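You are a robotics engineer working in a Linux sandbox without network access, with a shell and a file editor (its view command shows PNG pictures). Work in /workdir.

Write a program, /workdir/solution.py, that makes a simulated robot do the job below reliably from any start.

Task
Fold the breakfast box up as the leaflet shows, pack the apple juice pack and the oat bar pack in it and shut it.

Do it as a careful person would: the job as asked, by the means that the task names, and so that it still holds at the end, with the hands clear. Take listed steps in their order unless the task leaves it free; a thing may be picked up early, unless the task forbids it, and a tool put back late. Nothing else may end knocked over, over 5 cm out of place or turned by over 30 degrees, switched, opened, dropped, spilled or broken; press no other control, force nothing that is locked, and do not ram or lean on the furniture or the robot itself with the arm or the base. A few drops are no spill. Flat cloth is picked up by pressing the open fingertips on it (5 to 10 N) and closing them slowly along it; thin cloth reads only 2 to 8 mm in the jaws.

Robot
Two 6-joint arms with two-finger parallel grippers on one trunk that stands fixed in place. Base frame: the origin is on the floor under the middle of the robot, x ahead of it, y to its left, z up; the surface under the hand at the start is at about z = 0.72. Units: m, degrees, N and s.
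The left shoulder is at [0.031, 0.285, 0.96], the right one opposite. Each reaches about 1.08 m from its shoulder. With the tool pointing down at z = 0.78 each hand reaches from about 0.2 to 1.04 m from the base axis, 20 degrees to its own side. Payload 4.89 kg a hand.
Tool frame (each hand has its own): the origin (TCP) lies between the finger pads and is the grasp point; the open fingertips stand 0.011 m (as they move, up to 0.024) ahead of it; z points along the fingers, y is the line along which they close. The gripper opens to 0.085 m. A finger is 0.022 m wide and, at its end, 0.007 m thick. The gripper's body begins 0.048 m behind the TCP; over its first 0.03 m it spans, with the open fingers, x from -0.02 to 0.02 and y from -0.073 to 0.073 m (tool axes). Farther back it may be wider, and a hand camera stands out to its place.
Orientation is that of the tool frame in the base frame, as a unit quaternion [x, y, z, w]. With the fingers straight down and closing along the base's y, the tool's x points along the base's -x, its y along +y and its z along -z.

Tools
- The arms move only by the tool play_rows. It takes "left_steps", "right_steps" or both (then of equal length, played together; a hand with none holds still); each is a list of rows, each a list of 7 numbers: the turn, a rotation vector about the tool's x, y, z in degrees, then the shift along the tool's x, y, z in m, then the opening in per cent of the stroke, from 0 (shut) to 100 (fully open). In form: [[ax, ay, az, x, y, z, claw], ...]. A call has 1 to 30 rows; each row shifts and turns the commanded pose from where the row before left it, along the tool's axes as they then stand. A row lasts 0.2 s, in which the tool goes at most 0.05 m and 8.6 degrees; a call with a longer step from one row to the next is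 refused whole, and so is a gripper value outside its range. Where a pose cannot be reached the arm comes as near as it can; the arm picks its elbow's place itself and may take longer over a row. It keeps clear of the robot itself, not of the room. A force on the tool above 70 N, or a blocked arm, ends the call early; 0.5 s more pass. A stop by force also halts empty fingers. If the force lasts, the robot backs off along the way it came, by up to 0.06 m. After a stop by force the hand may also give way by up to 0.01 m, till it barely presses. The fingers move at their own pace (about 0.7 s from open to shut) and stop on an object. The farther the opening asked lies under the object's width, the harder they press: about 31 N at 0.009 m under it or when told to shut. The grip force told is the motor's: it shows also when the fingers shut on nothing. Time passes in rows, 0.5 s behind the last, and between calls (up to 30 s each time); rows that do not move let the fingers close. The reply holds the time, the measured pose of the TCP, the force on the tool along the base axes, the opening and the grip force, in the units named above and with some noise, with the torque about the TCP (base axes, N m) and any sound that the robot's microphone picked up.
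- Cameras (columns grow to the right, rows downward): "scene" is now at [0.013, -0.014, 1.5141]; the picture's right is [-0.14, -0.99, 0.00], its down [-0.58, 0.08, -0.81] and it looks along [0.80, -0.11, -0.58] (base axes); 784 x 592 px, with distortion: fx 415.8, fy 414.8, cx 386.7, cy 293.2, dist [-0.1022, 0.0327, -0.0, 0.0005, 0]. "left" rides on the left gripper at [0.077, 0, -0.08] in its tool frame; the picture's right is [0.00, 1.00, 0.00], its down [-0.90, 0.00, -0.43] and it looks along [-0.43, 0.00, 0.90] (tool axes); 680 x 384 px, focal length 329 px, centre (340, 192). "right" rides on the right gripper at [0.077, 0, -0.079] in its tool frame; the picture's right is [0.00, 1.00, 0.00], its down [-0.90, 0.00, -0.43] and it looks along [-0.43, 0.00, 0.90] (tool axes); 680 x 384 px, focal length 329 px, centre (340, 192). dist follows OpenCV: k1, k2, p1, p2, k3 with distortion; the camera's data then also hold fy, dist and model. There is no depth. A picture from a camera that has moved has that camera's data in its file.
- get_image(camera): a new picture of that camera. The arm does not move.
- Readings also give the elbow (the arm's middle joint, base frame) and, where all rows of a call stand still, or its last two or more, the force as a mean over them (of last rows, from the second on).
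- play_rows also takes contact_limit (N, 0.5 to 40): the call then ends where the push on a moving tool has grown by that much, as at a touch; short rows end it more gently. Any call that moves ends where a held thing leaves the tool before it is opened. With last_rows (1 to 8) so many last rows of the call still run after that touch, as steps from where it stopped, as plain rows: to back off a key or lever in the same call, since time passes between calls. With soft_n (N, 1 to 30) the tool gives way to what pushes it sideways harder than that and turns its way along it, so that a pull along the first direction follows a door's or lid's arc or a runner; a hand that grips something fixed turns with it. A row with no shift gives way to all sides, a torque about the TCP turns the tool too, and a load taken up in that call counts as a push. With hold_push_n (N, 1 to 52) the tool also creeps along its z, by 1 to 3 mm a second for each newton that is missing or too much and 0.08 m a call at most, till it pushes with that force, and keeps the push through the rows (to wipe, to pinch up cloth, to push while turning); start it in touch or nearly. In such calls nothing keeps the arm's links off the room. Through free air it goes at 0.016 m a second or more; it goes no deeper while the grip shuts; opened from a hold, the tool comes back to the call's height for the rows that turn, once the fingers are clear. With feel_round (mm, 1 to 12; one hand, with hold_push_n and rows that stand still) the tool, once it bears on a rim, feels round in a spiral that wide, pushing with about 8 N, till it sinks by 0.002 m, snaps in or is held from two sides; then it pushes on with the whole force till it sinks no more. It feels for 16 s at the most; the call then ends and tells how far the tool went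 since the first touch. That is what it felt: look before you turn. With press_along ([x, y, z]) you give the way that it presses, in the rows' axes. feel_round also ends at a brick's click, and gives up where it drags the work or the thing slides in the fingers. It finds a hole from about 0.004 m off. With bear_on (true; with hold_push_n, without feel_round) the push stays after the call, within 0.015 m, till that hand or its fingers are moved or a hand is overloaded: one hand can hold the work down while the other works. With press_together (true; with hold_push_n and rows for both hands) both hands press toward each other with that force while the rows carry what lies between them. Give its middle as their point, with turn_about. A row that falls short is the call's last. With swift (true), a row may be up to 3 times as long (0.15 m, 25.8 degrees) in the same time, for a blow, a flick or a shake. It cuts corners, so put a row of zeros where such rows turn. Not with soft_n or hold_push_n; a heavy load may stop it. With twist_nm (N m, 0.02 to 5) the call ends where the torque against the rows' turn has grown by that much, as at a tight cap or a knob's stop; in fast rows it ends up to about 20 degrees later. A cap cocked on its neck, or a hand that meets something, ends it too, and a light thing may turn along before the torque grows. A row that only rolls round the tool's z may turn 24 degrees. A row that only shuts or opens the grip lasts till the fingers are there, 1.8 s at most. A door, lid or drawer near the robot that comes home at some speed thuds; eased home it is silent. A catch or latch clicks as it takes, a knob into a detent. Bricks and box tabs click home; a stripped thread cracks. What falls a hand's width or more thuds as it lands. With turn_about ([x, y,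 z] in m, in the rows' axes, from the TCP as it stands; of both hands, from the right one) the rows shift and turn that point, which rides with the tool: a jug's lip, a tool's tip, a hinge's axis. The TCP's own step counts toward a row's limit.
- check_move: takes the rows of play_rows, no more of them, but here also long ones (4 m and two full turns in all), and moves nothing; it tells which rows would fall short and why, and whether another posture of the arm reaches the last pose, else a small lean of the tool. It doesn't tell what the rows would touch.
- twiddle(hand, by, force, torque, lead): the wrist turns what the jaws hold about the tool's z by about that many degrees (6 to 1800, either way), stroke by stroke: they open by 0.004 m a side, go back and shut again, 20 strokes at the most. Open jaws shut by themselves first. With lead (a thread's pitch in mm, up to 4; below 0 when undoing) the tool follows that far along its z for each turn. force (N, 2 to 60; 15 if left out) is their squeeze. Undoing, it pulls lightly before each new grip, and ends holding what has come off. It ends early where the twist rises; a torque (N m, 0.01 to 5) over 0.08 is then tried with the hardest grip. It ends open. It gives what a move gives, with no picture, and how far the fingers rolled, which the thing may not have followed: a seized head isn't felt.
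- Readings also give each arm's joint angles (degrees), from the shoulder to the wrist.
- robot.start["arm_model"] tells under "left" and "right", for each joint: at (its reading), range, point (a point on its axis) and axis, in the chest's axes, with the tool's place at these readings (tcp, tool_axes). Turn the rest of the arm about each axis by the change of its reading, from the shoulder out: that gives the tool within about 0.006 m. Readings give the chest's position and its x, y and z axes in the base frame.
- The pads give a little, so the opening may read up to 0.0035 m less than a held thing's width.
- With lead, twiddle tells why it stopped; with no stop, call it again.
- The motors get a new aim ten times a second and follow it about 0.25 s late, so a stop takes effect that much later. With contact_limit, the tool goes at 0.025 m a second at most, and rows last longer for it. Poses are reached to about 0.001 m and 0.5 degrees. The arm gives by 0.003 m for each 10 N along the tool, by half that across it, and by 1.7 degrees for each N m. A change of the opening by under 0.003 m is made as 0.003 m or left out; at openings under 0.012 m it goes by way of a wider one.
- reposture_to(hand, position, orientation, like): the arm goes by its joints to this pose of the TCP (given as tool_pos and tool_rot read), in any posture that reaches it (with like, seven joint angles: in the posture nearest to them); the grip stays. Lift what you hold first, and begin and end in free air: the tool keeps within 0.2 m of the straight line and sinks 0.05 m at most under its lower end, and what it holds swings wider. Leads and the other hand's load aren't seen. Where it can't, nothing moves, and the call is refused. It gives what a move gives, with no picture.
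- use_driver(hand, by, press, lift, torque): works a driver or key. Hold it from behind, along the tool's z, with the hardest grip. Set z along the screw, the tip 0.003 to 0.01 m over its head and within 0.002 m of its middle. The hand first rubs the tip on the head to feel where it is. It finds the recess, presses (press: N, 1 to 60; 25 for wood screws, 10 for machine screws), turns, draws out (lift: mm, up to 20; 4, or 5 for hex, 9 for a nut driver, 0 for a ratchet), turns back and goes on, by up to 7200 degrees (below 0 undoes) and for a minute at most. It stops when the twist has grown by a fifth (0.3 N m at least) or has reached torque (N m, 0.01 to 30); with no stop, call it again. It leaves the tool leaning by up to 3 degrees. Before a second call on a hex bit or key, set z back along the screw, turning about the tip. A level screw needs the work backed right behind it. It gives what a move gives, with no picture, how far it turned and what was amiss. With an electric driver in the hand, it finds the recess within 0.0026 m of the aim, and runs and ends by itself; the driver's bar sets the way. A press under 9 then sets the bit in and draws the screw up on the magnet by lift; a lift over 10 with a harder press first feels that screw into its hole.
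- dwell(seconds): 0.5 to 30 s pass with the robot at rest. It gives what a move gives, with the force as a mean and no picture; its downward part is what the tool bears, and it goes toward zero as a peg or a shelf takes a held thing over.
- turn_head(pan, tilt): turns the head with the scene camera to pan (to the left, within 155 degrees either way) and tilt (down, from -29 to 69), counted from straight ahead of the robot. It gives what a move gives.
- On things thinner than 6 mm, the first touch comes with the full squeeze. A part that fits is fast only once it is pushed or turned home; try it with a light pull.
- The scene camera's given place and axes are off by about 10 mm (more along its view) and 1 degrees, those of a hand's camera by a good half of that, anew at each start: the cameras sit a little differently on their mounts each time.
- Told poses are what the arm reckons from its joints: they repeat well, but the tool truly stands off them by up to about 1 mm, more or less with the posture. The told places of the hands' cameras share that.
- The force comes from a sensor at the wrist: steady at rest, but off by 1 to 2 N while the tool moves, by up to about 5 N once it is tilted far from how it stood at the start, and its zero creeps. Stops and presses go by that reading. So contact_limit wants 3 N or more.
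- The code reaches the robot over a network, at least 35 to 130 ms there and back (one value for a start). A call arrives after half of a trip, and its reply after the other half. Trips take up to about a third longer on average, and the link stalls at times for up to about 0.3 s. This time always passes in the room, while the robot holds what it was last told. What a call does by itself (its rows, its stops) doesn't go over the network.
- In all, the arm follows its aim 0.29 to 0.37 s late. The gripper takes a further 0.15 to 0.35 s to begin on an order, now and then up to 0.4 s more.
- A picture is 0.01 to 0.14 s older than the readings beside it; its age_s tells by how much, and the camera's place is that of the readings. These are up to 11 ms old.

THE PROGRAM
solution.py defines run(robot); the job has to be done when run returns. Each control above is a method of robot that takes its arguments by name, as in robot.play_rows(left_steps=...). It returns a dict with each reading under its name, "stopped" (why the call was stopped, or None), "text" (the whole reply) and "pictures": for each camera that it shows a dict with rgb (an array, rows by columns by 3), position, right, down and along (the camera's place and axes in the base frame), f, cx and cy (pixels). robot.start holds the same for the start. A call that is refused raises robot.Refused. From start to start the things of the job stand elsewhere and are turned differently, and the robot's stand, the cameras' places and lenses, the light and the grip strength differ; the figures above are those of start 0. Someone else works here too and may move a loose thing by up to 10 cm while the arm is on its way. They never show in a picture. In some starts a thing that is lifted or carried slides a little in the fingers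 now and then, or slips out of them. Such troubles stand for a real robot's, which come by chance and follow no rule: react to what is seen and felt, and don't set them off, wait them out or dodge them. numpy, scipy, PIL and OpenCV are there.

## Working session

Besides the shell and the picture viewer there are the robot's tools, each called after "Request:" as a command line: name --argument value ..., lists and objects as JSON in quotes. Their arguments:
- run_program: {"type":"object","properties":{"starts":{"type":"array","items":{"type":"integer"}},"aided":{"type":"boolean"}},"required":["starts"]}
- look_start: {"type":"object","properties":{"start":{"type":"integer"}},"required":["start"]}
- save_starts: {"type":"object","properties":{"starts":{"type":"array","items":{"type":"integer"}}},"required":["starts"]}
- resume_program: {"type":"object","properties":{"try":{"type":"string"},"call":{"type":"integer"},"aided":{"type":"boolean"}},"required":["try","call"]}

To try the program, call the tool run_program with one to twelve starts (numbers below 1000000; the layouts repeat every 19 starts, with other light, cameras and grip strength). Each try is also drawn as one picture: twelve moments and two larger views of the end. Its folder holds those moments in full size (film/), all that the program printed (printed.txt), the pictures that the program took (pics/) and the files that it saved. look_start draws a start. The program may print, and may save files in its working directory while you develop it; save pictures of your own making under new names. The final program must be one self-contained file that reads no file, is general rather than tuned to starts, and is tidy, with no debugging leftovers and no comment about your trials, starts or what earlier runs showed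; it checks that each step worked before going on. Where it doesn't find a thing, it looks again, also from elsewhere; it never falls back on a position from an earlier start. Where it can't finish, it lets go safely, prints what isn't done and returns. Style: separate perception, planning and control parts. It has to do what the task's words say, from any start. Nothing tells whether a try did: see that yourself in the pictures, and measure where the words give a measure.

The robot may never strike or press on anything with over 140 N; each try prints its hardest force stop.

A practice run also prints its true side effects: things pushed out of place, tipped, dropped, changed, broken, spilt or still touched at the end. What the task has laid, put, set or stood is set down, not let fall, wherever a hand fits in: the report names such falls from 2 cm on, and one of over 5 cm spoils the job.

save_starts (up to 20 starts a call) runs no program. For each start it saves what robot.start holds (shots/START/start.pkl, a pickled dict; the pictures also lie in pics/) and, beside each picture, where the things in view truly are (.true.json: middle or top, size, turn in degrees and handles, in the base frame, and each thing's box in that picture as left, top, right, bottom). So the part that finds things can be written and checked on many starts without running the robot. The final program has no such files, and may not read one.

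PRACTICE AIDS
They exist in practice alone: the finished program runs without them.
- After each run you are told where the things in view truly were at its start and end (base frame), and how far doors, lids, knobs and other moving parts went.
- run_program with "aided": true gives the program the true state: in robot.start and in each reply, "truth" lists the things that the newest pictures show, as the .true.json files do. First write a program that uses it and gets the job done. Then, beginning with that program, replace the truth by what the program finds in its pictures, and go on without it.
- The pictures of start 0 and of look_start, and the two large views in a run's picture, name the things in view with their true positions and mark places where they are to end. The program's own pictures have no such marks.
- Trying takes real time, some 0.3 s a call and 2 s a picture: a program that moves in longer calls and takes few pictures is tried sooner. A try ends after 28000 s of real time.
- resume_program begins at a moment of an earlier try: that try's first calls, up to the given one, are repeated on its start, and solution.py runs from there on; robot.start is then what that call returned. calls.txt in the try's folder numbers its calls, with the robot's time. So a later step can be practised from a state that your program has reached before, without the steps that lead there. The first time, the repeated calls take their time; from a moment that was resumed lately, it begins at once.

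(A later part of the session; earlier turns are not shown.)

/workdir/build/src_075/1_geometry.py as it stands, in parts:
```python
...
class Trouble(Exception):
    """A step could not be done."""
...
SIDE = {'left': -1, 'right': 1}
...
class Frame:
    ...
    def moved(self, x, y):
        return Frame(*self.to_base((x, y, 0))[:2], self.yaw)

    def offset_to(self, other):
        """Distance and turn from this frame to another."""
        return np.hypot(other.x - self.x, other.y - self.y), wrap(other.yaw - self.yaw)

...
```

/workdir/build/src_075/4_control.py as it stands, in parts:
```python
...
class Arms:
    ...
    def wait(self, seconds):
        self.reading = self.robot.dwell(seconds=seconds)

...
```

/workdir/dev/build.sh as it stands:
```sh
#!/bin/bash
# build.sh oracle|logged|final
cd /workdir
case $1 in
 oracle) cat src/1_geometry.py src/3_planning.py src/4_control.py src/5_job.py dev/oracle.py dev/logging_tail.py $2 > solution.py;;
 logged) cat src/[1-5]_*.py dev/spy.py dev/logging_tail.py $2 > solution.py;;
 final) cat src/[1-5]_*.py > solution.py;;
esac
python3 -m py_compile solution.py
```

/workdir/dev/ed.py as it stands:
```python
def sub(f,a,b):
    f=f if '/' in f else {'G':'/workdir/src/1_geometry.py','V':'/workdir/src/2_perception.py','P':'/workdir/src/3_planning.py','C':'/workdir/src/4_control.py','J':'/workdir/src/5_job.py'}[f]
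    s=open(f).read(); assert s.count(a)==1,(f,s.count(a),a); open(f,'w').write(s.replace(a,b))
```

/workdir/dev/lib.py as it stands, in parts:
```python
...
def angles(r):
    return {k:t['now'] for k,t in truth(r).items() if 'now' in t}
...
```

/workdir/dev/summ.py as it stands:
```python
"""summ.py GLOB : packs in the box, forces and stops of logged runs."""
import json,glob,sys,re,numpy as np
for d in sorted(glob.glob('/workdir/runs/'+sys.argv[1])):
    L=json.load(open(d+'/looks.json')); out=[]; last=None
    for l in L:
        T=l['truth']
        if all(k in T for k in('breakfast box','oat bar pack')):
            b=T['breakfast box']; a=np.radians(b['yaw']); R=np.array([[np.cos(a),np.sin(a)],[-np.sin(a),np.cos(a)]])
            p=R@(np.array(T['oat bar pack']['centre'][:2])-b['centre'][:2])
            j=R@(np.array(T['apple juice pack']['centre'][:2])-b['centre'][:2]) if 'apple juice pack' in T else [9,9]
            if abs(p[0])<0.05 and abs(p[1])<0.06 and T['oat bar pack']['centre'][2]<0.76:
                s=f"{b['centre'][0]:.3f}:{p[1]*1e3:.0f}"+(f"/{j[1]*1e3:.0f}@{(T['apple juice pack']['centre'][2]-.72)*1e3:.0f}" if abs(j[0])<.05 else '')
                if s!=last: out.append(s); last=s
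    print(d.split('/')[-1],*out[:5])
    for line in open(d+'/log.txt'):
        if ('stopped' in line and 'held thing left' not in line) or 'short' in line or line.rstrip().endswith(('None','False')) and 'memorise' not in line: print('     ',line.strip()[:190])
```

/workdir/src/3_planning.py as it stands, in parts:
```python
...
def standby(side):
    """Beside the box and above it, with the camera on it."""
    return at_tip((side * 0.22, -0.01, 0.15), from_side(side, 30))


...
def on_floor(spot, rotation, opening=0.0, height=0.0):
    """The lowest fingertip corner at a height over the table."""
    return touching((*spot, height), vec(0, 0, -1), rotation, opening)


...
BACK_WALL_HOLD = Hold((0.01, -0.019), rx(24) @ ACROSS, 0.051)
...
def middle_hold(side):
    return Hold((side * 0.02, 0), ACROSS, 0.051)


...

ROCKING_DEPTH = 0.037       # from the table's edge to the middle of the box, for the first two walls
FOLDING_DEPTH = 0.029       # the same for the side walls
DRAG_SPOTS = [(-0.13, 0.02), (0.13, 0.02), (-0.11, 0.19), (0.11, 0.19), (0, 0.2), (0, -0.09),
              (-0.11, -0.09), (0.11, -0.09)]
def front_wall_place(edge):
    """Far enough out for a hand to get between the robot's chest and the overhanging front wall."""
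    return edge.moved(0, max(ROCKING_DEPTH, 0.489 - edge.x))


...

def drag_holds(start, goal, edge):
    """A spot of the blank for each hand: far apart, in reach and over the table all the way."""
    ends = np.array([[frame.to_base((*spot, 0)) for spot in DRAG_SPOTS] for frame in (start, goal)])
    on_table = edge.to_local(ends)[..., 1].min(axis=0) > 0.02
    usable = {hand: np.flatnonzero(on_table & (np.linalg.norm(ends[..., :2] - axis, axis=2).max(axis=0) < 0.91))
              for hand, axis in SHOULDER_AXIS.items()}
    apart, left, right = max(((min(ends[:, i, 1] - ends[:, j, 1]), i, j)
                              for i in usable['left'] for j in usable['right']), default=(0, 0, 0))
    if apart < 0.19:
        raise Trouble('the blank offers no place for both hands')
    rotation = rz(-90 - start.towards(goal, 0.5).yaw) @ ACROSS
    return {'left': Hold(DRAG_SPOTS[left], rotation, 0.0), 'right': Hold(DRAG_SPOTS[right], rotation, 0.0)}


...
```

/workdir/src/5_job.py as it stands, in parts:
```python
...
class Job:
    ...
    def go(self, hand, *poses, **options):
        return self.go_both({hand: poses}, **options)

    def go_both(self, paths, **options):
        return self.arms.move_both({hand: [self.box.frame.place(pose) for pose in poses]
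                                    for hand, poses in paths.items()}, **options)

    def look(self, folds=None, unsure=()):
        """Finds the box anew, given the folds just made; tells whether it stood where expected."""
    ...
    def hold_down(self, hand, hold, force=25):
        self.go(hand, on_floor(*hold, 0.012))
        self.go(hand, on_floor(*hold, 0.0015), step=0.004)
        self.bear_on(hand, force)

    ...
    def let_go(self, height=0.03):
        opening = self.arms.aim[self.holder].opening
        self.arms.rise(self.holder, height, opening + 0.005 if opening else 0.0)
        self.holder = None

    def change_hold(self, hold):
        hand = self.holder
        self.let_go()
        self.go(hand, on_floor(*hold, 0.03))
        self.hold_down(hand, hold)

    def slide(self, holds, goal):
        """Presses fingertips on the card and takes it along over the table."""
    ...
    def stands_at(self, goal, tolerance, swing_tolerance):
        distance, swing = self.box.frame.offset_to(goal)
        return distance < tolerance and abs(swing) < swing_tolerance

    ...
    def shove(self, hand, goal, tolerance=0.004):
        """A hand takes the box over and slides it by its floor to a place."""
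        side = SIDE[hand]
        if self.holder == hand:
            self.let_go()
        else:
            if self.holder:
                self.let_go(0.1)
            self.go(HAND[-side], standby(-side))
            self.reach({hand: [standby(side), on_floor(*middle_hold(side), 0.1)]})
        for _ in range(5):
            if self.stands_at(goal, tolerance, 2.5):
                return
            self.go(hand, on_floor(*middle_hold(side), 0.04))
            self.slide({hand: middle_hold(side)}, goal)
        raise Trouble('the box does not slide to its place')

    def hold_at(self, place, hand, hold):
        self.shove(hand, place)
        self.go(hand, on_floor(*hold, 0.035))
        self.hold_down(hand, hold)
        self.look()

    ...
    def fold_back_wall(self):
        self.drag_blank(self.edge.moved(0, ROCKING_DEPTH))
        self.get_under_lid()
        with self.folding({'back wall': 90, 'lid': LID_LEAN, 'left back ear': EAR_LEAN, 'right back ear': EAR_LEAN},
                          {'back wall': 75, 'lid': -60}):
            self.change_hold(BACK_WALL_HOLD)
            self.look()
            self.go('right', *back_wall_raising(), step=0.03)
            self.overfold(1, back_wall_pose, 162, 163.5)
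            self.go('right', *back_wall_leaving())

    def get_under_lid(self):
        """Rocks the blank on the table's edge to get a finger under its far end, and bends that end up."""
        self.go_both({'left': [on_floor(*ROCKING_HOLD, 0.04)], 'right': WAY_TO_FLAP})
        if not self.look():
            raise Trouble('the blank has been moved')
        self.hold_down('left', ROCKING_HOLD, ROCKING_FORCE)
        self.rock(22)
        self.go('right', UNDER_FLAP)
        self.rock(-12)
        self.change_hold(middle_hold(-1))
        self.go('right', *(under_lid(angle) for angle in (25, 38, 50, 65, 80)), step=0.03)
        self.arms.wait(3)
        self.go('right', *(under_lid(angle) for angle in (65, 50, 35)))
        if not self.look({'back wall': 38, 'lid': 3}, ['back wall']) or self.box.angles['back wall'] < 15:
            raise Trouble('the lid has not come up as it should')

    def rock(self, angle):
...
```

```bash
cd /workdir; grep -h ' locate ' runs/078_start322/log.txt | awk '/get_under_lid/{f=1} f{print $4":"$5":"$7}' | sed -n '3,24p' | tr '\n' ' '; echo; python3 dev/summ.py "078*" | cut -c1-200; cd dev; python3 - <<'E'
from ed import sub
sub('J',"""    def change_hold(self, hold):
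        hand = self.holder
        self.let_go()
        self.go(hand, on_floor(*hold, 0.03))
        self.hold_down(hand, hold)

""","")
sub('J',"""        self.change_hold(middle_hold(-1))
""","""        self.let_go()
        self.hold_down('left', middle_hold(-1))
""")
sub('J',"""        self.go(hand, on_floor(*hold, 0.012))
""","""        self.go(hand, on_floor(*hold, 0.035))
        self.go(hand, on_floor(*hold, 0.012))
""")
sub('J',"""        self.shove(hand, place)
        self.go(hand, on_floor(*hold, 0.035))
""","""        self.shove(hand, place)
""")
sub('J',"""        if not self.look({'back wall': 38, 'lid': 3}, ['back wall']) or self.box.angles['back wall'] < 15:
            raise Trouble('the lid has not come up as it should')
""","""        self.look({'back wall': 35, 'lid': 2}, ['back wall'])
        if self.box.angles['back wall'] < 15:
            raise Trouble('no finger gets under the lid')
""")
sub('J',"""            self.change_hold(BACK_WALL_HOLD)
            self.look()
""","")
sub('J',"""        self.get_under_lid()
""","""        self.get_under_lid()
        self.hold_at(self.edge.moved(0, WALL_DEPTH), 'left', BACK_WALL_HOLD)
""")
sub('J',"""        for _ in range(5):
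            if self.stands_at(goal, tolerance, 2.5):
                return
            self.go(hand, on_floor(*middle_hold(side), 0.04))
            self.slide({hand: middle_hold(side)}, goal)
""","""        for _ in range(7):
            if self.stands_at(goal, tolerance, 2.5):
                return
            self.go(hand, on_floor(*middle_hold(side), 0.04))
            self.slide({hand: middle_hold(side)}, shove_stage(self.box.frame, goal, tolerance))
""")
sub('P',"""ROCKING_DEPTH = 0.037       # from the table's edge to the middle of the box, for the first two walls
FOLDING_DEPTH = 0.029       # the same for the side walls
""","""ROCKING_DEPTH = 0.037       # from the table's edge to the middle of the box, for rocking the blank
WALL_DEPTH = 0.045          # the same for folding the back wall
FOLDING_DEPTH = 0.029       # and the side walls
""")
sub('P',"max(ROCKING_DEPTH, 0.489 - edge.x)","max(WALL_DEPTH, 0.489 - edge.x)")
sub('P',"""def drag_holds(start, goal, edge):""",'''def shove_stage(start, goal, tolerance):
    """One hand turns the box only while it slides, so a box that is merely askew goes there and back."""
    return goal.moved(0, 0.015) if start.offset_to(goal)[0] < tolerance else goal


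def drag_holds(start, goal, edge):''')
E
cd ..; bash dev/build.sh logged; cd dev; timeout 500 python3 dry.py "[3,10,16,18]" 2>&1 | tail -16 | cut -c1-250
```

```text
fold_back_wall:0.4334:-87.8 folding:0.4323:-87.7 slide:0.4926:-90.8 hold_at:0.4924:-90.9 folding:0.4950:-89.9 slide:0.4901:-89.7 hold_at:0.4903:-89.7 folding:0.4910:-89.3 reach:0.4911:-89.4 hold_at:0.4910:-89.5 folding:0.4908:-89.5 slide:0.4344:-92.8 slide:0.4300:-91.6 hold_at:0.4299:-91.7 get_under_side_wall:0.4294:-91.5 folding:0.4301:-91.6 reach:0.4307:-91.6 hold_at:0.4306:-91.5 get_under_side_wall:0.4308:-91.8 folding:0.4325:-90.8 slide:0.5406:-91.8 put_in_box:0.5400:-91.7 
078_start317 0.623:0 0.638:39 0.638:39/-14@114 0.638:39/-16@19 0.638:39/-17@19
078_start318 0.536:-1 0.551:39 0.551:39/-16@116 0.552:38/-19@19 0.552:38/-18@19
078_start319
078_start320
078_start321 0.539:1 0.555:38 0.555:38/-14@112 0.555:38/-16@19 0.555:39/-15@19
078_start322 0.541:-1 0.556:38 0.556:38/-15@116 0.556:38/-17@19 0.556:38/-18@19
078_start333
078_start350
layout 3
   aside oat bar pack [0.782, -0.174, 0.729] -> 0.81 -0.189
The box is folded, packed and shut.
   t 577
layout 10
   aside oat bar pack [0.674, -0.266, 0.729] -> 0.673 -0.337
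The box is folded, packed and shut.
   t 574
layout 16
   aside apple juice pack [0.812, 0.211, 0.736] -> 0.832 0.234
The box is folded, packed and shut.
   t 582
layout 18
The box is folded, packed and shut.
   t 544
```

Request:
run_program --starts '[319,320,333,350,341,344]' --aided true

```text
start 319: the program ran to its end; ended at 645 s after 434 calls; force stops 0; side effects: none; picture: runs/079_start319/film.png
truly, at the start (base frame, m): breakfast box middle [0.632, 0.028, 0.721], turned -99.0 degrees; apple juice pack middle [0.776, 0.306, 0.736], turned -14.0 degrees; breakfast box inside top [0.636, 0.027, 0.723], turned -99.0 degrees; oat bar pack middle [0.799, -0.281, 0.729], turned 113.0 degrees; paddle wheel middle [0.581, 0.553, 0.738], turned 8.0 degrees; hopper lid middle [0.585, 0.45, 0.733], turned -80.0 degrees; chute middle [0.68, 0.57, 0.762], turned -85.0 degrees; breakfast box right inner wall middle [0.6, -0.173, 0.721], turned to 0.0 degrees (shut 90.0, open 0.0); green hopper middle [0.69, 0.465, 0.767], turned -83.0 degrees; breakfast box right wall top middle [0.606, -0.136, 0.721], turned to 0.0 degrees (shut 90.0, open 0.0); breakfast box right back ear middle [0.705, -0.102, 0.721], turned to 0.0 degrees (shut 90.0, open 0.0); breakfast box right outer wall middle [0.612, -0.099, 0.721], turned to -0.0 degrees (shut 90.0, open 0.0); breakfast box right lid wing middle [0.798, -0.108, 0.721], turned to 0.0 degrees (shut 90.0, open 0.0); paddle wheel middle [0.579, 0.933, 0.738], turned -8.0 degrees; dispenser stand middle [0.747, 0.75, 0.772], turned -90.0 degrees
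truly, at the end (base frame, m): hopper lid middle [0.585, 0.45, 0.733], turned -80.0 degrees; green hopper middle [0.69, 0.465, 0.767], turned -83.0 degrees; paddle wheel middle [0.581, 0.553, 0.738], turned 8.0 degrees; chute middle [0.68, 0.57, 0.762], turned -85.0 degrees; breakfast box right wall top middle [0.591, -0.094, 0.79], turned to 93.1 degrees (shut 90.0, open 0.0); breakfast box left wall top middle [0.593, 0.086, 0.79], turned to 91.1 degrees (shut 90.0, open 0.0); breakfast box right outer wall middle [0.591, -0.097, 0.756], turned to 89.6 degrees (shut 90.0, open 0.0); breakfast box right inner wall middle [0.591, -0.09, 0.756], turned to 86.3 degrees (shut 90.0, open 0.0); breakfast box right lid wing middle [0.593, -0.085, 0.762], turned to 91.7 degrees (shut 90.0, open 0.0); breakfast box left outer wall middle [0.593, 0.09, 0.756], turned to 89.6 degrees (shut 90.0, open 0.0); breakfast box left lid wing middle [0.594, 0.079, 0.762], turned to 89.3 degrees (shut 90.0, open 0.0); breakfast box left inner wall middle [0.593, 0.083, 0.756], turned to 88.3 degrees (shut 90.0, open 0.0); breakfast box lid middle [0.592, -0.004, 0.788], turned to 91.2 degrees (shut 90.0, open 0.0); breakfast box front wall middle [0.533, -0.003, 0.756], turned to 89.3 degrees (shut 90.0, open 0.0)
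truly, parts that move: breakfast box right inner wall turns from 90 (shut) to 0 (open) degrees: 0 at the start, 0 to 109 on the way, 86.3 at the end; breakfast box right wall top turns from 90 (shut) to 0 (open) degrees: 0 at the start, 0 to 98.5 on the way, 93.1 at the end; breakfast box right back ear turns from 90 (shut) to 0 (open) degrees: 0 at the start, -66.9 to 149.2 on the way, 89.5 at the end; breakfast box right outer wall turns from 90 (shut) to 0 (open) degrees: -0 at the start, -0 to 90.4 on the way, 89.6 at the end; breakfast box right lid wing turns from 90 (shut) to 0 (open) degrees: 0 at the start, 0 to 156.9 on the way, 91.7 at the end; breakfast box left front ear turns from 90 (shut) to 0 (open) degrees: -0 at the start, -71.3 to 150.6 on the way, 89.5 at the end; breakfast box left inner wall turns from 90 (shut) to 0 (open) degrees: 0 at the start, 0 to 109.5 on the way, 88.3 at the end; breakfast box left wall top turns from 90 (shut) to 0 (open) degrees: 0 at the start, 0 to 99.1 on the way, 91.1 at the end
The box is folded, packed and shut.

start 320: the program ran to its end; ended at 697 s after 458 calls; force stops 0; side effects: none; picture: runs/079_start320/film.png
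truly, at the start (base frame, m): breakfast box middle [0.664, -0.155, 0.721], turned -67.0 degrees; apple juice pack middle [0.812, 0.21, 0.736], turned -124.0 degrees; breakfast box inside top [0.668, -0.153, 0.723], turned -67.0 degrees; oat bar pack middle [0.963, -0.403, 0.729], turned -71.0 degrees; breakfast box left inner wall middle [0.584, 0.032, 0.721], turned to 0.0 degrees (shut 90.0, open 0.0); breakfast box left wall top middle [0.599, -0.002, 0.721], turned to 0.0 degrees (shut 90.0, open 0.0); breakfast box right inner wall middle [0.744, -0.341, 0.721], turned to 0.0 degrees (shut 90.0, open 0.0); breakfast box right wall top middle [0.73, -0.307, 0.721], turned to 0.0 degrees (shut 90.0, open 0.0); breakfast box right front ear middle [0.625, -0.298, 0.721], turned to -0.0 degrees (shut 90.0, open 0.0); breakfast box right outer wall middle [0.715, -0.272, 0.721], turned to -0.0 degrees (shut 90.0, open 0.0); breakfast box left outer wall middle [0.614, -0.037, 0.721], turned to -0.0 degrees (shut 90.0, open 0.0); hopper lid middle [0.635, 0.35, 0.733], turned -80.0 degrees; breakfast box left back ear middle [0.703, -0.012, 0.721], turned to 0.0 degrees (shut 90.0, open 0.0); breakfast box left front ear middle [0.534, -0.084, 0.721], turned to -0.0 degrees (shut 90.0, open 0.0); breakfast box right back ear middle [0.795, -0.225, 0.721], turned to 0.0 degrees (shut 90.0, open 0.0); green hopper middle [0.74, 0.365, 0.767], turned -83.0 degrees
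truly, at the end (base frame, m): paddle wheel middle [0.631, 0.453, 0.738], turned 8.0 degrees; hopper lid middle [0.635, 0.35, 0.733], turned -80.0 degrees; green hopper middle [0.74, 0.365, 0.767], turned -83.0 degrees; chute middle [0.73, 0.47, 0.762], turned -85.0 degrees; breakfast box right wall top middle [0.642, -0.092, 0.79], turned to 93.6 degrees (shut 90.0, open 0.0); breakfast box left wall top middle [0.643, 0.088, 0.79], turned to 93.7 degrees (shut 90.0, open 0.0); breakfast box right outer wall middle [0.641, -0.095, 0.756], turned to 89.6 degrees (shut 90.0, open 0.0); breakfast box left outer wall middle [0.643, 0.092, 0.756], turned to 89.6 degrees (shut 90.0, open 0.0); breakfast box right lid wing middle [0.643, -0.084, 0.762], turned to 89.7 degrees (shut 90.0, open 0.0); breakfast box right inner wall middle [0.642, -0.088, 0.756], turned to 85.8 degrees (shut 90.0, open 0.0); breakfast box left inner wall middle [0.643, 0.085, 0.756], turned to 85.7 degrees (shut 90.0, open 0.0); breakfast box left lid wing middle [0.644, 0.079, 0.762], turned to 91.4 degrees (shut 90.0, open 0.0)
truly, parts that move: breakfast box left inner wall turns from 90 (shut) to 0 (open) degrees: 0 at the start, 0 to 111.1 on the way, 85.7 at the end; breakfast box left wall top turns from 90 (shut) to 0 (open) degrees: 0 at the start, 0 to 94.8 on the way, 93.7 at the end; breakfast box right inner wall turns from 90 (shut) to 0 (open) degrees: 0 at the start, 0 to 109.1 on the way, 85.8 at the end; breakfast box right wall top turns from 90 (shut) to 0 (open) degrees: 0 at the start, 0 to 99.2 on the way, 93.6 at the end; breakfast box right front ear turns from 90 (shut) to 0 (open) degrees: -0 at the start, -69.9 to 152.1 on the way, 89.5 at the end; breakfast box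 right outer wall turns from 90 (shut) to 0 (open) degrees: -0 at the start, -0 to 90.3 on the way, 89.6 at the end; breakfast box left outer wall turns from 90 (shut) to 0 (open) degrees: -0 at the start, -0 to 90.4 on the way, 89.6 at the end; breakfast box left back ear turns from 90 (shut) to 0 (open) degrees: 0 at the start, -69.3 to 150.1 on the way, 89.5 at the end
The box is folded, packed and shut.

start 333: the program ran to its end; ended at 660 s after 457 calls; force stops 0; side effects: none; picture: runs/079_start333/film.png
truly, at the start (base frame, m): breakfast box middle [0.715, 0.031, 0.721], turned -89.0 degrees; apple juice pack middle [0.733, 0.367, 0.736], turned -44.0 degrees; breakfast box inside top [0.719, 0.031, 0.723], turned -89.0 degrees; oat bar pack middle [0.674, -0.266, 0.729], turned 162.0 degrees; breakfast box right front ear middle [0.625, -0.087, 0.721], turned to -0.0 degrees (shut 90.0, open 0.0); breakfast box left front ear middle [0.622, 0.146, 0.721], turned to -0.0 degrees (shut 90.0, open 0.0); breakfast box left inner wall middle [0.713, 0.234, 0.721], turned to 0.0 degrees (shut 90.0, open 0.0); breakfast box left wall top middle [0.713, 0.196, 0.721], turned to 0.0 degrees (shut 90.0, open 0.0); breakfast box left outer wall middle [0.714, 0.159, 0.721], turned to -0.0 degrees (shut 90.0, open 0.0); breakfast box right inner wall middle [0.718, -0.173, 0.721], turned to 0.0 degrees (shut 90.0, open 0.0); breakfast box right wall top middle [0.717, -0.135, 0.721], turned to 0.0 degrees (shut 90.0, open 0.0); breakfast box right outer wall middle [0.717, -0.097, 0.721], turned to -0.0 degrees (shut 90.0, open 0.0); breakfast box front wall middle [0.622, 0.029, 0.721], turned to 0.0 degrees (shut 90.0, open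 0.0); breakfast box left back ear middle [0.806, 0.148, 0.721], turned to 0.0 degrees (shut 90.0, open 0.0); green hopper middle [0.74, 0.515, 0.767], turned -83.0 degrees; breakfast box right back ear middle [0.809, -0.085, 0.721], turned to 0.0 degrees (shut 90.0, open 0.0)
truly, at the end (base frame, m): hopper lid middle [0.635, 0.5, 0.733], turned -80.0 degrees; paddle wheel middle [0.631, 0.603, 0.738], turned 8.0 degrees; green hopper middle [0.74, 0.515, 0.767], turned -83.0 degrees; breakfast box right wall top middle [0.64, -0.093, 0.79], turned to 93.6 degrees (shut 90.0, open 0.0); breakfast box left wall top middle [0.64, 0.088, 0.79], turned to 92.3 degrees (shut 90.0, open 0.0); breakfast box right front ear middle [0.607, -0.093, 0.755], turned to 89.5 degrees (shut 90.0, open 0.0); breakfast box right outer wall middle [0.64, -0.096, 0.756], turned to 89.6 degrees (shut 90.0, open 0.0); breakfast box left outer wall middle [0.64, 0.091, 0.756], turned to 89.6 degrees (shut 90.0, open 0.0); breakfast box right inner wall middle [0.64, -0.089, 0.756], turned to 85.8 degrees (shut 90.0, open 0.0); breakfast box right lid wing middle [0.641, -0.084, 0.762], turned to 90.5 degrees (shut 90.0, open 0.0); breakfast box left inner wall middle [0.64, 0.084, 0.756], turned to 87.1 degrees (shut 90.0, open 0.0); breakfast box left lid wing middle [0.641, 0.08, 0.762], turned to 89.7 degrees (shut 90.0, open 0.0); chute middle [0.73, 0.62, 0.762], turned -85.0 degrees
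truly, parts that move: breakfast box right front ear turns from 90 (shut) to 0 (open) degrees: -0 at the start, -68.8 to 153.7 on the way, 89.5 at the end; breakfast box left front ear turns from 90 (shut) to 0 (open) degrees: -0 at the start, -68.8 to 152.7 on the way, 89.5 at the end; breakfast box left inner wall turns from 90 (shut) to 0 (open) degrees: 0 at the start, 0 to 110.3 on the way, 87.1 at the end; breakfast box left wall top turns from 90 (shut) to 0 (open) degrees: 0 at the start, 0 to 99.2 on the way, 92.3 at the end; breakfast box left outer wall turns from 90 (shut) to 0 (open) degrees: -0 at the start, -0 to 90.3 on the way, 89.6 at the end; breakfast box right inner wall turns from 90 (shut) to 0 (open) degrees: 0 at the start, 0 to 104.8 on the way, 85.8 at the end; breakfast box right wall top turns from 90 (shut) to 0 (open) degrees: 0 at the start, 0 to 99.1 on the way, 93.6 at the end; breakfast box right outer wall turns from 90 (shut) to 0 (open) degrees: -0 at the start, -0 to 90.4 on the way, 89.6 at the end
The box is folded, packed and shut.

start 350: the program ran to its end; ended at 623 s after 427 calls; force stops 0; side effects: none; picture: runs/079_start350/film.png
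truly, at the start (base frame, m): breakfast box middle [0.635, 0.081, 0.721], turned -78.0 degrees; apple juice pack middle [0.915, 0.263, 0.736], turned 177.0 degrees; breakfast box inside top [0.639, 0.082, 0.723], turned -78.0 degrees; oat bar pack middle [0.94, -0.204, 0.729], turned 28.0 degrees; breakfast box left inner wall middle [0.594, 0.28, 0.721], turned to 0.0 degrees (shut 90.0, open 0.0); green hopper middle [0.69, 0.515, 0.767], turned -83.0 degrees; breakfast box left wall top middle [0.602, 0.243, 0.721], turned to 0.0 degrees (shut 90.0, open 0.0); breakfast box left outer wall middle [0.609, 0.206, 0.721], turned to -0.0 degrees (shut 90.0, open 0.0); breakfast box left back ear middle [0.702, 0.214, 0.721], turned to 0.0 degrees (shut 90.0, open 0.0); hopper lid middle [0.585, 0.5, 0.733], turned -80.0 degrees; breakfast box left lid wing middle [0.795, 0.224, 0.721], turned to 0.0 degrees (shut 90.0, open 0.0); breakfast box left front ear middle [0.521, 0.176, 0.721], turned to -0.0 degrees (shut 90.0, open 0.0); chute middle [0.68, 0.62, 0.762], turned -85.0 degrees; paddle wheel middle [0.581, 0.603, 0.738], turned 8.0 degrees; breakfast box back wall middle [0.727, 0.1, 0.721], turned to -0.0 degrees (shut 90.0, open 0.0); breakfast box lid middle [0.817, 0.119, 0.721], turned to -0.0 degrees (shut 90.0, open 0.0)
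truly, at the end (base frame, m): hopper lid middle [0.585, 0.5, 0.733], turned -80.0 degrees; green hopper middle [0.69, 0.515, 0.767], turned -83.0 degrees; paddle wheel middle [0.581, 0.603, 0.738], turned 8.0 degrees; breakfast box right wall top middle [0.591, -0.091, 0.79], turned to 93.4 degrees (shut 90.0, open 0.0); breakfast box left wall top middle [0.591, 0.089, 0.79], turned to 93.5 degrees (shut 90.0, open 0.0); breakfast box right outer wall middle [0.591, -0.095, 0.756], turned to 89.6 degrees (shut 90.0, open 0.0); breakfast box left outer wall middle [0.591, 0.092, 0.756], turned to 89.6 degrees (shut 90.0, open 0.0); chute middle [0.68, 0.62, 0.762], turned -85.0 degrees; breakfast box right inner wall middle [0.591, -0.088, 0.756], turned to 86.0 degrees (shut 90.0, open 0.0); breakfast box right lid wing middle [0.592, -0.083, 0.762], turned to 91.1 degrees (shut 90.0, open 0.0); breakfast box left lid wing middle [0.592, 0.081, 0.762], turned to 89.6 degrees (shut 90.0, open 0.0); breakfast box left inner wall middle [0.591, 0.085, 0.756], turned to 85.9 degrees (shut 90.0, open 0.0); breakfast box lid middle [0.591, -0.001, 0.788], turned to 91.2 degrees (shut 90.0, open 0.0)
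truly, parts that move: breakfast box left inner wall turns from 90 (shut) to 0 (open) degrees: 0 at the start, 0 to 115.1 on the way, 85.9 at the end; breakfast box left wall top turns from 90 (shut) to 0 (open) degrees: 0 at the start, 0 to 94.6 on the way, 93.5 at the end; breakfast box left outer wall turns from 90 (shut) to 0 (open) degrees: -0 at the start, -0 to 90.2 on the way, 89.6 at the end; breakfast box left back ear turns from 90 (shut) to 0 (open) degrees: 0 at the start, -70.5 to 150.2 on the way, 89.5 at the end; breakfast box left lid wing turns from 90 (shut) to 0 (open) degrees: 0 at the start, 0 to 153.6 on the way, 89.6 at the end; breakfast box left front ear turns from 90 (shut) to 0 (open) degrees: -0 at the start, -71 to 153.4 on the way, 89.5 at the end; breakfast box back wall turns from 90 (shut) to 0 (open) degrees: -0 at the start, -0.8 to 158.8 on the way, 91.1 at the end; breakfast box lid turns from 90 (shut) to 0 (open) degrees: -0 at the start, -65.1 to 91.2 on the way, 91.2 at the end
The box is folded, packed and shut.

start 341: the program ran to its end; ended at 613 s after 430 calls; force stops 0; side effects: none; picture: runs/079_start341/film.png
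truly, at the start (base frame, m): breakfast box middle [0.541, 0.041, 0.721], turned -93.0 degrees; apple juice pack middle [0.752, 0.25, 0.736], turned -72.0 degrees; breakfast box inside top [0.545, 0.041, 0.723], turned -93.0 degrees; oat bar pack middle [0.789, -0.306, 0.729], turned 107.0 degrees; breakfast box left wall top middle [0.551, 0.207, 0.721], turned to 0.0 degrees (shut 90.0, open 0.0); breakfast box left outer wall middle [0.549, 0.169, 0.721], turned to -0.0 degrees (shut 90.0, open 0.0); breakfast box left inner wall middle [0.553, 0.244, 0.721], turned to 0.0 degrees (shut 90.0, open 0.0); breakfast box left front ear middle [0.456, 0.163, 0.721], turned to -0.0 degrees (shut 90.0, open 0.0); breakfast box right inner wall middle [0.528, -0.162, 0.721], turned to 0.0 degrees (shut 90.0, open 0.0); breakfast box right wall top middle [0.531, -0.125, 0.721], turned to 0.0 degrees (shut 90.0, open 0.0); breakfast box left back ear middle [0.64, 0.152, 0.721], turned to 0.0 degrees (shut 90.0, open 0.0); breakfast box right outer wall middle [0.533, -0.087, 0.721], turned to -0.0 degrees (shut 90.0, open 0.0); breakfast box right back ear middle [0.626, -0.081, 0.721], turned to 0.0 degrees (shut 90.0, open 0.0); breakfast box front wall middle [0.448, 0.047, 0.721], turned to 0.0 degrees (shut 90.0, open 0.0); breakfast box right front ear middle [0.442, -0.069, 0.721], turned to -0.0 degrees (shut 90.0, open 0.0); breakfast box back wall middle [0.634, 0.035, 0.721], turned to -0.0 degrees (shut 90.0, open 0.0)
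truly, at the end (base frame, m): green hopper middle [0.59, 0.515, 0.767], turned -83.0 degrees; hopper lid middle [0.485, 0.5, 0.733], turned -80.0 degrees; paddle wheel middle [0.481, 0.603, 0.738], turned 8.0 degrees; chute middle [0.58, 0.62, 0.762], turned -85.0 degrees; breakfast box right wall top middle [0.551, -0.096, 0.79], turned to 93.2 degrees (shut 90.0, open 0.0); breakfast box left wall top middle [0.554, 0.084, 0.79], turned to 93.0 degrees (shut 90.0, open 0.0); breakfast box right outer wall middle [0.551, -0.1, 0.756], turned to 89.6 degrees (shut 90.0, open 0.0); breakfast box right lid wing middle [0.552, -0.088, 0.763], turned to 91.1 degrees (shut 90.0, open 0.0); breakfast box right inner wall middle [0.551, -0.092, 0.756], turned to 86.2 degrees (shut 90.0, open 0.0); breakfast box left outer wall middle [0.555, 0.088, 0.756], turned to 89.6 degrees (shut 90.0, open 0.0); breakfast box left lid wing middle [0.555, 0.076, 0.763], turned to 89.9 degrees (shut 90.0, open 0.0); breakfast box left inner wall middle [0.554, 0.08, 0.756], turned to 86.4 degrees (shut 90.0, open 0.0); breakfast box lid middle [0.553, -0.006, 0.788], turned to 91.0 degrees (shut 90.0, open 0.0); breakfast box front wall middle [0.493, -0.005, 0.756], turned to 89.3 degrees (shut 90.0, open 0.0)
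truly, parts that move: breakfast box left wall top turns from 90 (shut) to 0 (open) degrees: 0 at the start, 0 to 94.1 on the way, 93 at the end; breakfast box left outer wall turns from 90 (shut) to 0 (open) degrees: -0 at the start, -0 to 90.2 on the way, 89.6 at the end; breakfast box left inner wall turns from 90 (shut) to 0 (open) degrees: 0 at the start, 0 to 110.7 on the way, 86.4 at the end; breakfast box left front ear turns from 90 (shut) to 0 (open) degrees: -0 at the start, -69.9 to 150.2 on the way, 89.5 at the end; breakfast box right inner wall turns from 90 (shut) to 0 (open) degrees: 0 at the start, 0 to 100.9 on the way, 86.2 at the end; breakfast box right wall top turns from 90 (shut) to 0 (open) degrees: 0 at the start, 0 to 99.1 on the way, 93.2 at the end; breakfast box left back ear turns from 90 (shut) to 0 (open) degrees: 0 at the start, -71.4 to 149.2 on the way, 89.5 at the end; breakfast box right outer wall turns from 90 (shut) to 0 (open) degrees: -0 at the start, -0 to 90.4 on the way, 89.6 at the end
The box is folded, packed and shut.

start 344: the program ran to its end; ended at 597 s after 412 calls; force stops 0; side effects: none; picture: runs/079_start344/film.png
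truly, at the start (base frame, m): breakfast box middle [0.569, 0.065, 0.721], turned -102.0 degrees; apple juice pack middle [0.725, 0.303, 0.736], turned 83.0 degrees; breakfast box inside top [0.572, 0.064, 0.723], turned -102.0 degrees; oat bar pack middle [0.853, -0.128, 0.729], turned 166.0 degrees; breakfast box left front ear middle [0.504, 0.198, 0.721], turned to -0.0 degrees (shut 90.0, open 0.0); breakfast box left inner wall middle [0.612, 0.263, 0.721], turned to 0.0 degrees (shut 90.0, open 0.0); breakfast box left wall top middle [0.604, 0.227, 0.721], turned to 0.0 degrees (shut 90.0, open 0.0); breakfast box left outer wall middle [0.596, 0.19, 0.721], turned to -0.0 degrees (shut 90.0, open 0.0); breakfast box front wall middle [0.478, 0.085, 0.721], turned to 0.0 degrees (shut 90.0, open 0.0); breakfast box left back ear middle [0.684, 0.158, 0.721], turned to 0.0 degrees (shut 90.0, open 0.0); hopper lid middle [0.535, 0.5, 0.733], turned -80.0 degrees; green hopper middle [0.64, 0.515, 0.767], turned -83.0 degrees; breakfast box back wall middle [0.66, 0.044, 0.721], turned to -0.0 degrees (shut 90.0, open 0.0); breakfast box left lid wing middle [0.773, 0.13, 0.721], turned to 0.0 degrees (shut 90.0, open 0.0); paddle wheel middle [0.531, 0.603, 0.738], turned 8.0 degrees; breakfast box right front ear middle [0.453, -0.029, 0.721], turned to -0.0 degrees (shut 90.0, open 0.0)
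truly, at the end (base frame, m): hopper lid middle [0.535, 0.5, 0.733], turned -80.0 degrees; green hopper middle [0.64, 0.515, 0.767], turned -83.0 degrees; paddle wheel middle [0.531, 0.603, 0.738], turned 8.0 degrees; breakfast box right wall top middle [0.555, -0.092, 0.79], turned to 93.6 degrees (shut 90.0, open 0.0); breakfast box left wall top middle [0.557, 0.089, 0.79], turned to 93.7 degrees (shut 90.0, open 0.0); chute middle [0.63, 0.62, 0.762], turned -85.0 degrees; breakfast box right outer wall middle [0.555, -0.095, 0.756], turned to 89.6 degrees (shut 90.0, open 0.0); breakfast box left outer wall middle [0.557, 0.092, 0.756], turned to 89.6 degrees (shut 90.0, open 0.0); breakfast box right lid wing middle [0.556, -0.084, 0.762], turned to 89.5 degrees (shut 90.0, open 0.0); breakfast box right inner wall middle [0.555, -0.088, 0.756], turned to 85.8 degrees (shut 90.0, open 0.0); breakfast box left lid wing middle [0.558, 0.08, 0.762], turned to 90.5 degrees (shut 90.0, open 0.0); breakfast box left inner wall middle [0.557, 0.085, 0.756], turned to 85.7 degrees (shut 90.0, open 0.0); breakfast box lid middle [0.556, -0.002, 0.788], turned to 91.2 degrees (shut 90.0, open 0.0); breakfast box front wall middle [0.497, -0.001, 0.756], turned to 89.3 degrees (shut 90.0, open 0.0)
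truly, parts that move: breakfast box left front ear turns from 90 (shut) to 0 (open) degrees: -0 at the start, -70.3 to 152.1 on the way, 89.5 at the end; breakfast box left inner wall turns from 90 (shut) to 0 (open) degrees: 0 at the start, 0 to 111 on the way, 85.7 at the end; breakfast box left wall top turns from 90 (shut) to 0 (open) degrees: 0 at the start, 0 to 94.8 on the way, 93.7 at the end; breakfast box left outer wall turns from 90 (shut) to 0 (open) degrees: -0 at the start, -0 to 90.3 on the way, 89.6 at the end; breakfast box front wall turns from 90 (shut) to 0 (open) degrees: 0 at the start, 0 to 158.8 on the way, 89.3 at the end; breakfast box left back ear turns from 90 (shut) to 0 (open) degrees: 0 at the start, -70.3 to 150.6 on the way, 89.5 at the end; breakfast box back wall turns from 90 (shut) to 0 (open) degrees: -0 at the start, -0.8 to 158.7 on the way, 91.1 at the end; breakfast box left lid wing turns from 90 (shut) to 0 (open) degrees: 0 at the start, 0 to 154.7 on the way, 90.5 at the end
The box is folded, packed and shut.
```

```bash
cd /workdir; for d in runs/079_*; do echo ${d#*start} $(grep -h ' locate ' $d/log.txt | awk '/get_under_lid/{f=1} f{printf "%s:%d:%s ", substr($4,1,5),$5*1000,$7} /side_wall/{exit}'); done;  python3 dev/summ.py "079*" | cut -c1-200; rm -rf build/src_079; mkdir -p build/src_079; cp src/*.py build/src_079/
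```

```text
319 get_u:537:-90.1 get_u:533:-87.2 slide:544:-89.0 hold_:544:-88.8 foldi:544:-88.7 hold_:544:-88.8 foldi:547:-87.4 slide:559:-90.0 slide:544:-89.7 hold_:544:-89.7 foldi:546:-88.4 reach:546:-88.5 hold_:546:-88.6 foldi:546:-88.6 slide:529:-90.3 hold_:529:-90.3 get_u:528:-90.2
320 get_u:585:-89.2 get_u:583:-88.1 slide:594:-89.7 hold_:594:-89.6 foldi:594:-89.5 hold_:594:-89.6 foldi:597:-88.4 hold_:597:-88.3 foldi:599:-87.3 reach:599:-87.4 slide:596:-88.5 hold_:595:-88.6 foldi:596:-88.5 slide:580:-90.4 hold_:580:-90.5 get_u:580:-90.3
333 get_u:587:-89.8 get_u:584:-88.5 slide:594:-89.7 hold_:594:-89.7 foldi:594:-89.5 hold_:594:-89.6 foldi:598:-88.1 hold_:597:-87.9 foldi:598:-87.5 reach:598:-87.6 hold_:598:-87.8 foldi:598:-87.7 slide:581:-90.4 hold_:581:-90.4 get_u:580:-90.3
341 get_u:438:-90.0 get_u:434:-88.5 slide:443:-89.3 hold_:443:-89.3 foldi:442:-89.1 slide:488:-91.2 hold_:488:-91.2 foldi:492:-90.1 hold_:492:-90.1 foldi:493:-89.1 reach:493:-89.3 slide:490:-90.0 hold_:490:-90.0 foldi:490:-90.0 slide:433:-90.1 slide:429:-90.1 hold_:429:-90.2 get_u:428:-90.0
344 get_u:488:-89.6 get_u:484:-88.3 slide:494:-89.6 hold_:494:-89.6 foldi:493:-89.5 hold_:494:-89.6 foldi:497:-88.7 hold_:496:-88.5 foldi:497:-87.9 reach:497:-88.0 hold_:497:-88.1 foldi:497:-88.1 slide:480:-90.6 hold_:480:-90.6 get_u:479:-90.5
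350 get_u:539:-89.9 get_u:536:-88.5 slide:544:-89.4 hold_:545:-89.5 foldi:544:-89.4 hold_:544:-89.5 foldi:547:-88.6 hold_:546:-88.5 foldi:547:-88.0 reach:547:-88.2 hold_:547:-88.2 foldi:547:-88.2 slide:531:-90.0 hold_:531:-90.0 get_u:531:-89.9
079_start319 0.574:1 0.589:39 0.589:39/-13@113 0.589:39/-16@19 0.590:38/-16@19
079_start320 0.625:0 0.641:39 0.641:39/-14@113 0.641:39/-15@19 0.641:39/-16@19
079_start333 0.624:0 0.639:38 0.639:38/-15@112 0.639:38/-17@19 0.640:38/-17@19
079_start341 0.536:-1 0.551:39 0.551:39/-15@112 0.551:39/-17@19 0.552:38/-17@19
079_start344 0.538:1 0.554:38 0.554:38/-13@114 0.554:39/-16@19 0.555:38/-16@19
079_start350 0.573:1 0.589:38 0.589:38/-14@113 0.589:38/-16@19 0.590:38/-16@19
```

```bash
cd /workdir; sed -n '145,215p' src/2_perception.py; for d in runs/079_*; do tail -1 $d/log.txt | cut -c1-200; done
```

```text
        dx, dy = (np.indices(scores.shape) - vec(top, left)[:, None, None]) * PLAN_PITCH
        best = np.argmax(np.where(np.hypot(dx, dy) <= distance, scores, -np.inf))
        found.append((scores.flat[best], turned.x + dx.flat[best], turned.y + dy.flat[best], turned.yaw))
    return box.at(Frame(*max(found)[1:]))


def search_crease(box, crease, views):
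    """The box with a crease at the angle that agrees best with the views, or as it is if none shows."""
    def merit(angle):
        return agreement(box.folded({crease: angle}), views) - 4e-6 * abs(angle - box.angles[crease])

    return box.folded({crease: max((box.angles[crease], *range(-40, 111, 10)), key=merit)})


def card_edges(view, pixels, normals, reaches):
    """How far along each normal the card ends (pixels); NaN where it does not within reach."""
    steps = np.arange(-int(reaches.max()) - 4, int(reaches.max()) + 5)
    lines = pixels[:, None] + normals[:, None] * steps[:, None]
    along = (normals[:, ::-1] * (-1, 1))[:, None]
    tint, one_side, other_side = (view.sample(view.tint, lines + along * shift) for shift in (0, -1, 1))
    card = view.sample(view.card, lines) > 0.5
    fall = tint[:, 1:-3] - tint[:, 3:-1]
    before, here, after = fall[:, :-2], fall[:, 1:-1], fall[:, 2:]
    ends = (card[:, :-6] & ~card[:, 6:] & view.shows(lines[:, 3:-3], 4) & (here > 4)
            & (here >= before) & (here > after) & (abs(one_side - other_side)[:, 3:-3] < 0.6 * here))
    offsets = steps[3:-3] + 0.5 * (after - before) / np.maximum(2 * here - before - after, 1e-6)
    offsets = np.where(ends & (abs(offsets) < reaches[:, None]), offsets, np.inf)
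    nearest = offsets[np.arange(len(pixels)), abs(offsets).argmin(axis=1)]
    return np.where(np.isfinite(nearest), nearest, np.nan)


def outline_matches(box, view, reach):
    """Points of the box's silhouette, the ways out of it, how far the card ends from there, and their panels."""
    panels = list(box.panels().values())
    rotations = np.array([rotation for rotation, _ in panels])[OUTLINE_OWNER]
    points = np.einsum('nij,nj->ni', rotations, OUTLINE) + np.array([shift for _, shift in panels])[OUTLINE_OWNER]
    facing = np.sign(np.sum(rotations[..., 2] * (view.position - points), axis=1, keepdims=True))
    points += facing * rotations[..., 2] * CARD / 2
    outward = facing * np.cross(np.einsum('nij,nj->ni', rotations, OUTLINE_WAY), view.position - points)
    outward /= np.linalg.norm(outward, axis=1, keepdims=True)
    pixels = view.project(points)
    normals = (outward @ view.axes.T)[:, :2]
    scale = view.focal[0] / np.maximum(view.to_camera(points)[:, 2], NEAR) / np.linalg.norm(normals, axis=1)
    normals /= np.linalg.norm(normals, axis=1, keepdims=True)
    beyond = pixels + normals * (2 + 0.002 * scale)[:, None]
    free = view.sample(view.silhouette(box.faces()), beyond[None])[0] == 0
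    chosen = np.flatnonzero(free & view.shows(pixels, 2))
    gaps = np.full(len(points), np.nan)
    if len(chosen):
        gaps[chosen] = card_edges(view, pixels[chosen], normals[chosen],
                                  np.clip(reach * scale[chosen], 2, 80)) / scale[chosen]
    kept = np.isfinite(gaps)
    return points[kept], outward[kept], gaps[kept], scale[kept], OUTLINE_OWNER[kept]


def outline_equations(box, view, reach):
    """How the gaps between silhouette and card change with the box's place, its creases and the camera."""
    points, outward, gaps, scale, owners = outline_matches(box, view, reach)
    panels = box.panels()

    def by_turn(axis, pivot):
        return np.cross(points - pivot, outward) @ axis

    columns = [outward[:, 0], outward[:, 1], by_turn(vec(0, 0, 1), box.frame.origin)]
    for crease in box.loose:
        rotation, shift = panels[crease]
        columns.append(by_turn(rotation @ NET[crease].axis, rotation @ NET[crease].pivot + shift)
                       * MOVES_WITH[crease][owners])
    by_camera = -np.hstack([outward @ view.axes.T, np.cross(points - view.position, outward) @ view.axes.T])
    noise = np.hypot(0.0005, 0.4 / scale)
    weights = (3 * noise) ** -2 / (1 + (gaps / np.maximum(noise, reach / 4)) ** 2)
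641 #67 locate folding 0.5928 -0.0014 -90.5 err 0.8 2.6 0.5 l=102/91 f=85 lw=83/89 rw=84/92
693 #75 locate folding 0.6429 -0.0027 -90.5 err 0.9 -0.7 0.5 l=93 f=84 lw=92/91 rw=75/90
656 #75 locate folding 0.6398 -0.0029 -90.2 err -0.2 0.1 -0.2 l=101 f=86 lw=82/90 rw=83/90
609 #68 locate folding 0.5528 -0.0044 -90.9 err -0.2 1.6 0.1 l=93/91 f=84 lw=89/90 rw=91/91
594 #65 locate folding 0.5567 -0.0015 -90.4 err 0.7 0.5 0.6 l=101/91 f=90 lw=83/90 rw=84/90
619 #71 locate folding 0.5914 -0.0026 -90.1 err 0.4 -1.6 -0.1 l=92/91 f=84 lw=72/90 rw=96/91
```

View /workdir/runs/079_start320/film.png

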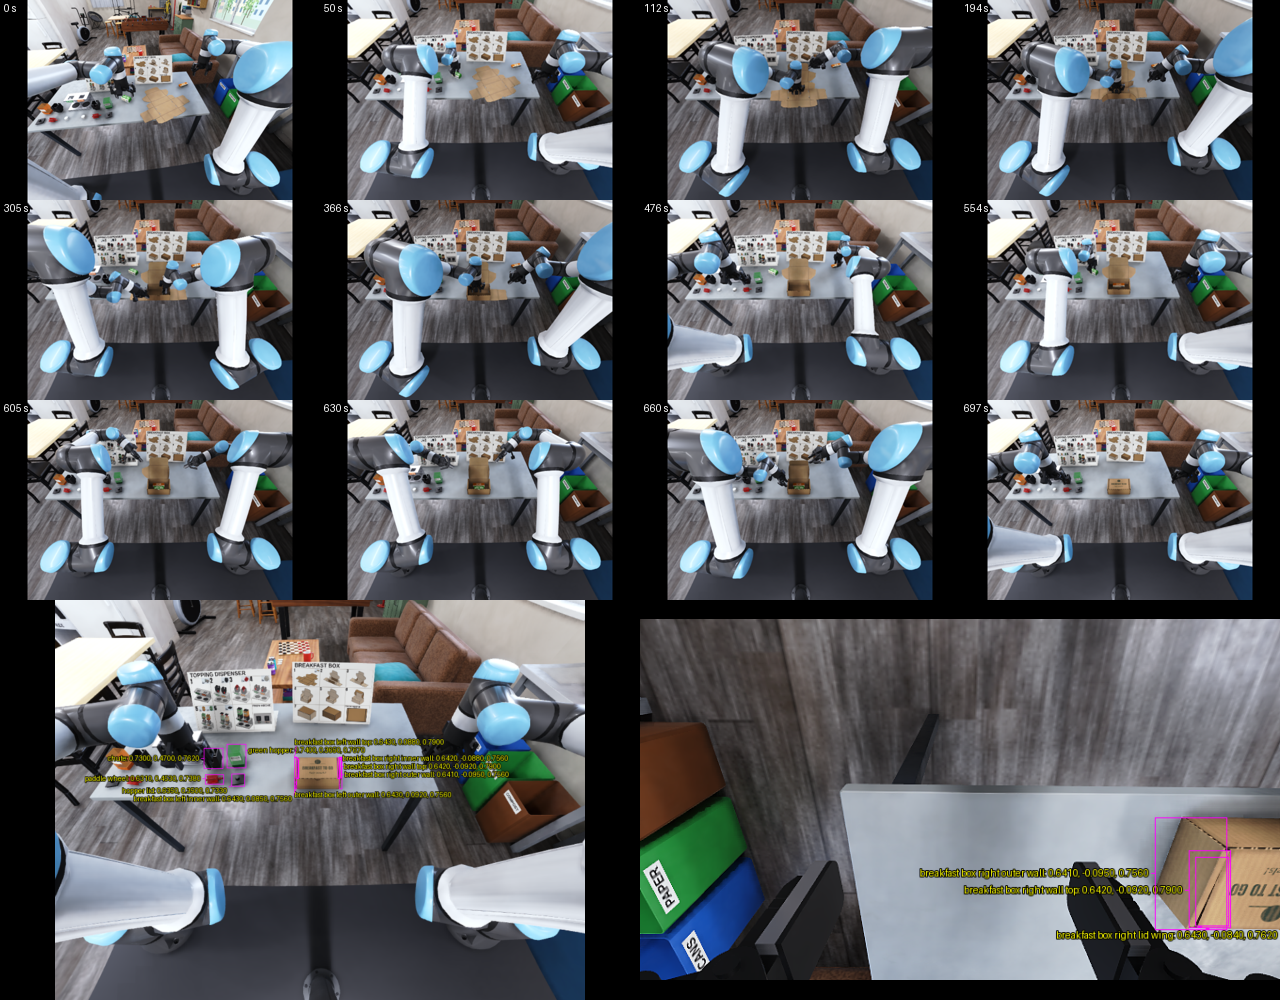

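```bash
cd /workdir; tail -14 runs/079_start344/log.txt | cut -c1-150; cd dev; python3 - <<'E'
from ed import sub
sub('J',"""            self.let_go()
            self.park()
            self.arms.wait(3)
""","""            self.let_go()
            self.stand_by()
            self.arms.wait(5)
        self.park()
""")
sub('J',"""            self.go_both({hand: [standby(side)] for hand, side in SIDE.items()})
""","""            self.stand_by()
""")
sub('J',"""    def park(self):
""","""    def stand_by(self):
        self.go_both({hand: [standby(side)] for hand, side in SIDE.items()})

    def park(self):
""")
sub('J',"ROCKING_FORCE = 12\n","ROCKING_FORCE = 12      # N\n")
E
```

```text
   546.6 fold_flap:1913<attempt:1465 r n=4 e=[-0.5  0.1 -0.2] F=[-0.9, 0.2, -0.6] w=3.3 g=21.5  
   549.9 fold_flap:1914<attempt:1465 r n=13 e=[ 0.1 -0.5  0.6] F=[-1.6, 0.5, 2.1] w=3.3 g=20.6  
   557.6 fold_flap:1916<attempt:1465 r n=6 e=[-0.2  0.   0.1] F=[1.1, -0.1, 2.8] w=2.6 g=21.4  
   559.7 fold_flap:1917<attempt:1465 r n=4 e=[-0.3  0.3 -1.8] F=[-1.0, 0.6, -0.2] w=38.0 g=0.2  
   560.8 fold_flap:1918<attempt:1465 r n=2 e=[0.2 0.1 0.3] F=[-1.3, 0.3, -0.7] w=38.0 g=0.0  
561 #64 locate folding 0.5560 -0.0013 -90.7 err -0.0 -0.3 0.3 l=-32/-33 f=54/53 lw=88/90 rw=88/90
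   564.5 shut_lid:1925<attempt:1465 r n=12 e=[ 0.8 -0.1 -0.1] F=[-0.2, 0.3, -0.1] w=85.1 g=0.0  
   569.1 shut_lid:1926<attempt:1465 r n=16 e=[ 0.  -0.6  0.7] F=[0.6, 1.0, 1.6] w=78.5 g=0.3  
   574.3 shut_lid:1927<attempt:1465 r n=19 e=[-1.4 -0.3  0.3] F=[-3.5, -0.2, 1.6] w=43.2 g=0.2  
   577.4 shut_lid:1928<attempt:1465 r n=12 e=[ 0.5 -0.5 -0.2] F=[-0.2, 0.3, 1.9] w=66.7 g=0.2  
   587.8 shut_lid:1930<attempt:1465 r n=6 e=[-0.1 -0.4 -0.1] F=[-0.5, 0.3, -0.9] w=66.7 g=0.1  
   589.4 let_go:1549<shut_lid:1931 l n=1 e=[-0.3 -0.6 -5.9] F=[1.1, 0.1, 0.0] w=52.1 g=0.0  
   593.6 park:1529<shut_lid:1932 l n=17 e=[-1.  -1.   1.1] F=[0.2, 0.0, -0.1] w=84.8 g=0.1 r n=17 e=[-0.5  0.8 -0.1] F=[0.1, 0.5, -0.7] w=85.1 g=0.1  
594 #65 locate folding 0.5567 -0.0015 -90.4 err 0.7 0.5 0.6 l=101/91 f=90 lw=83/90 rw=84/90
```

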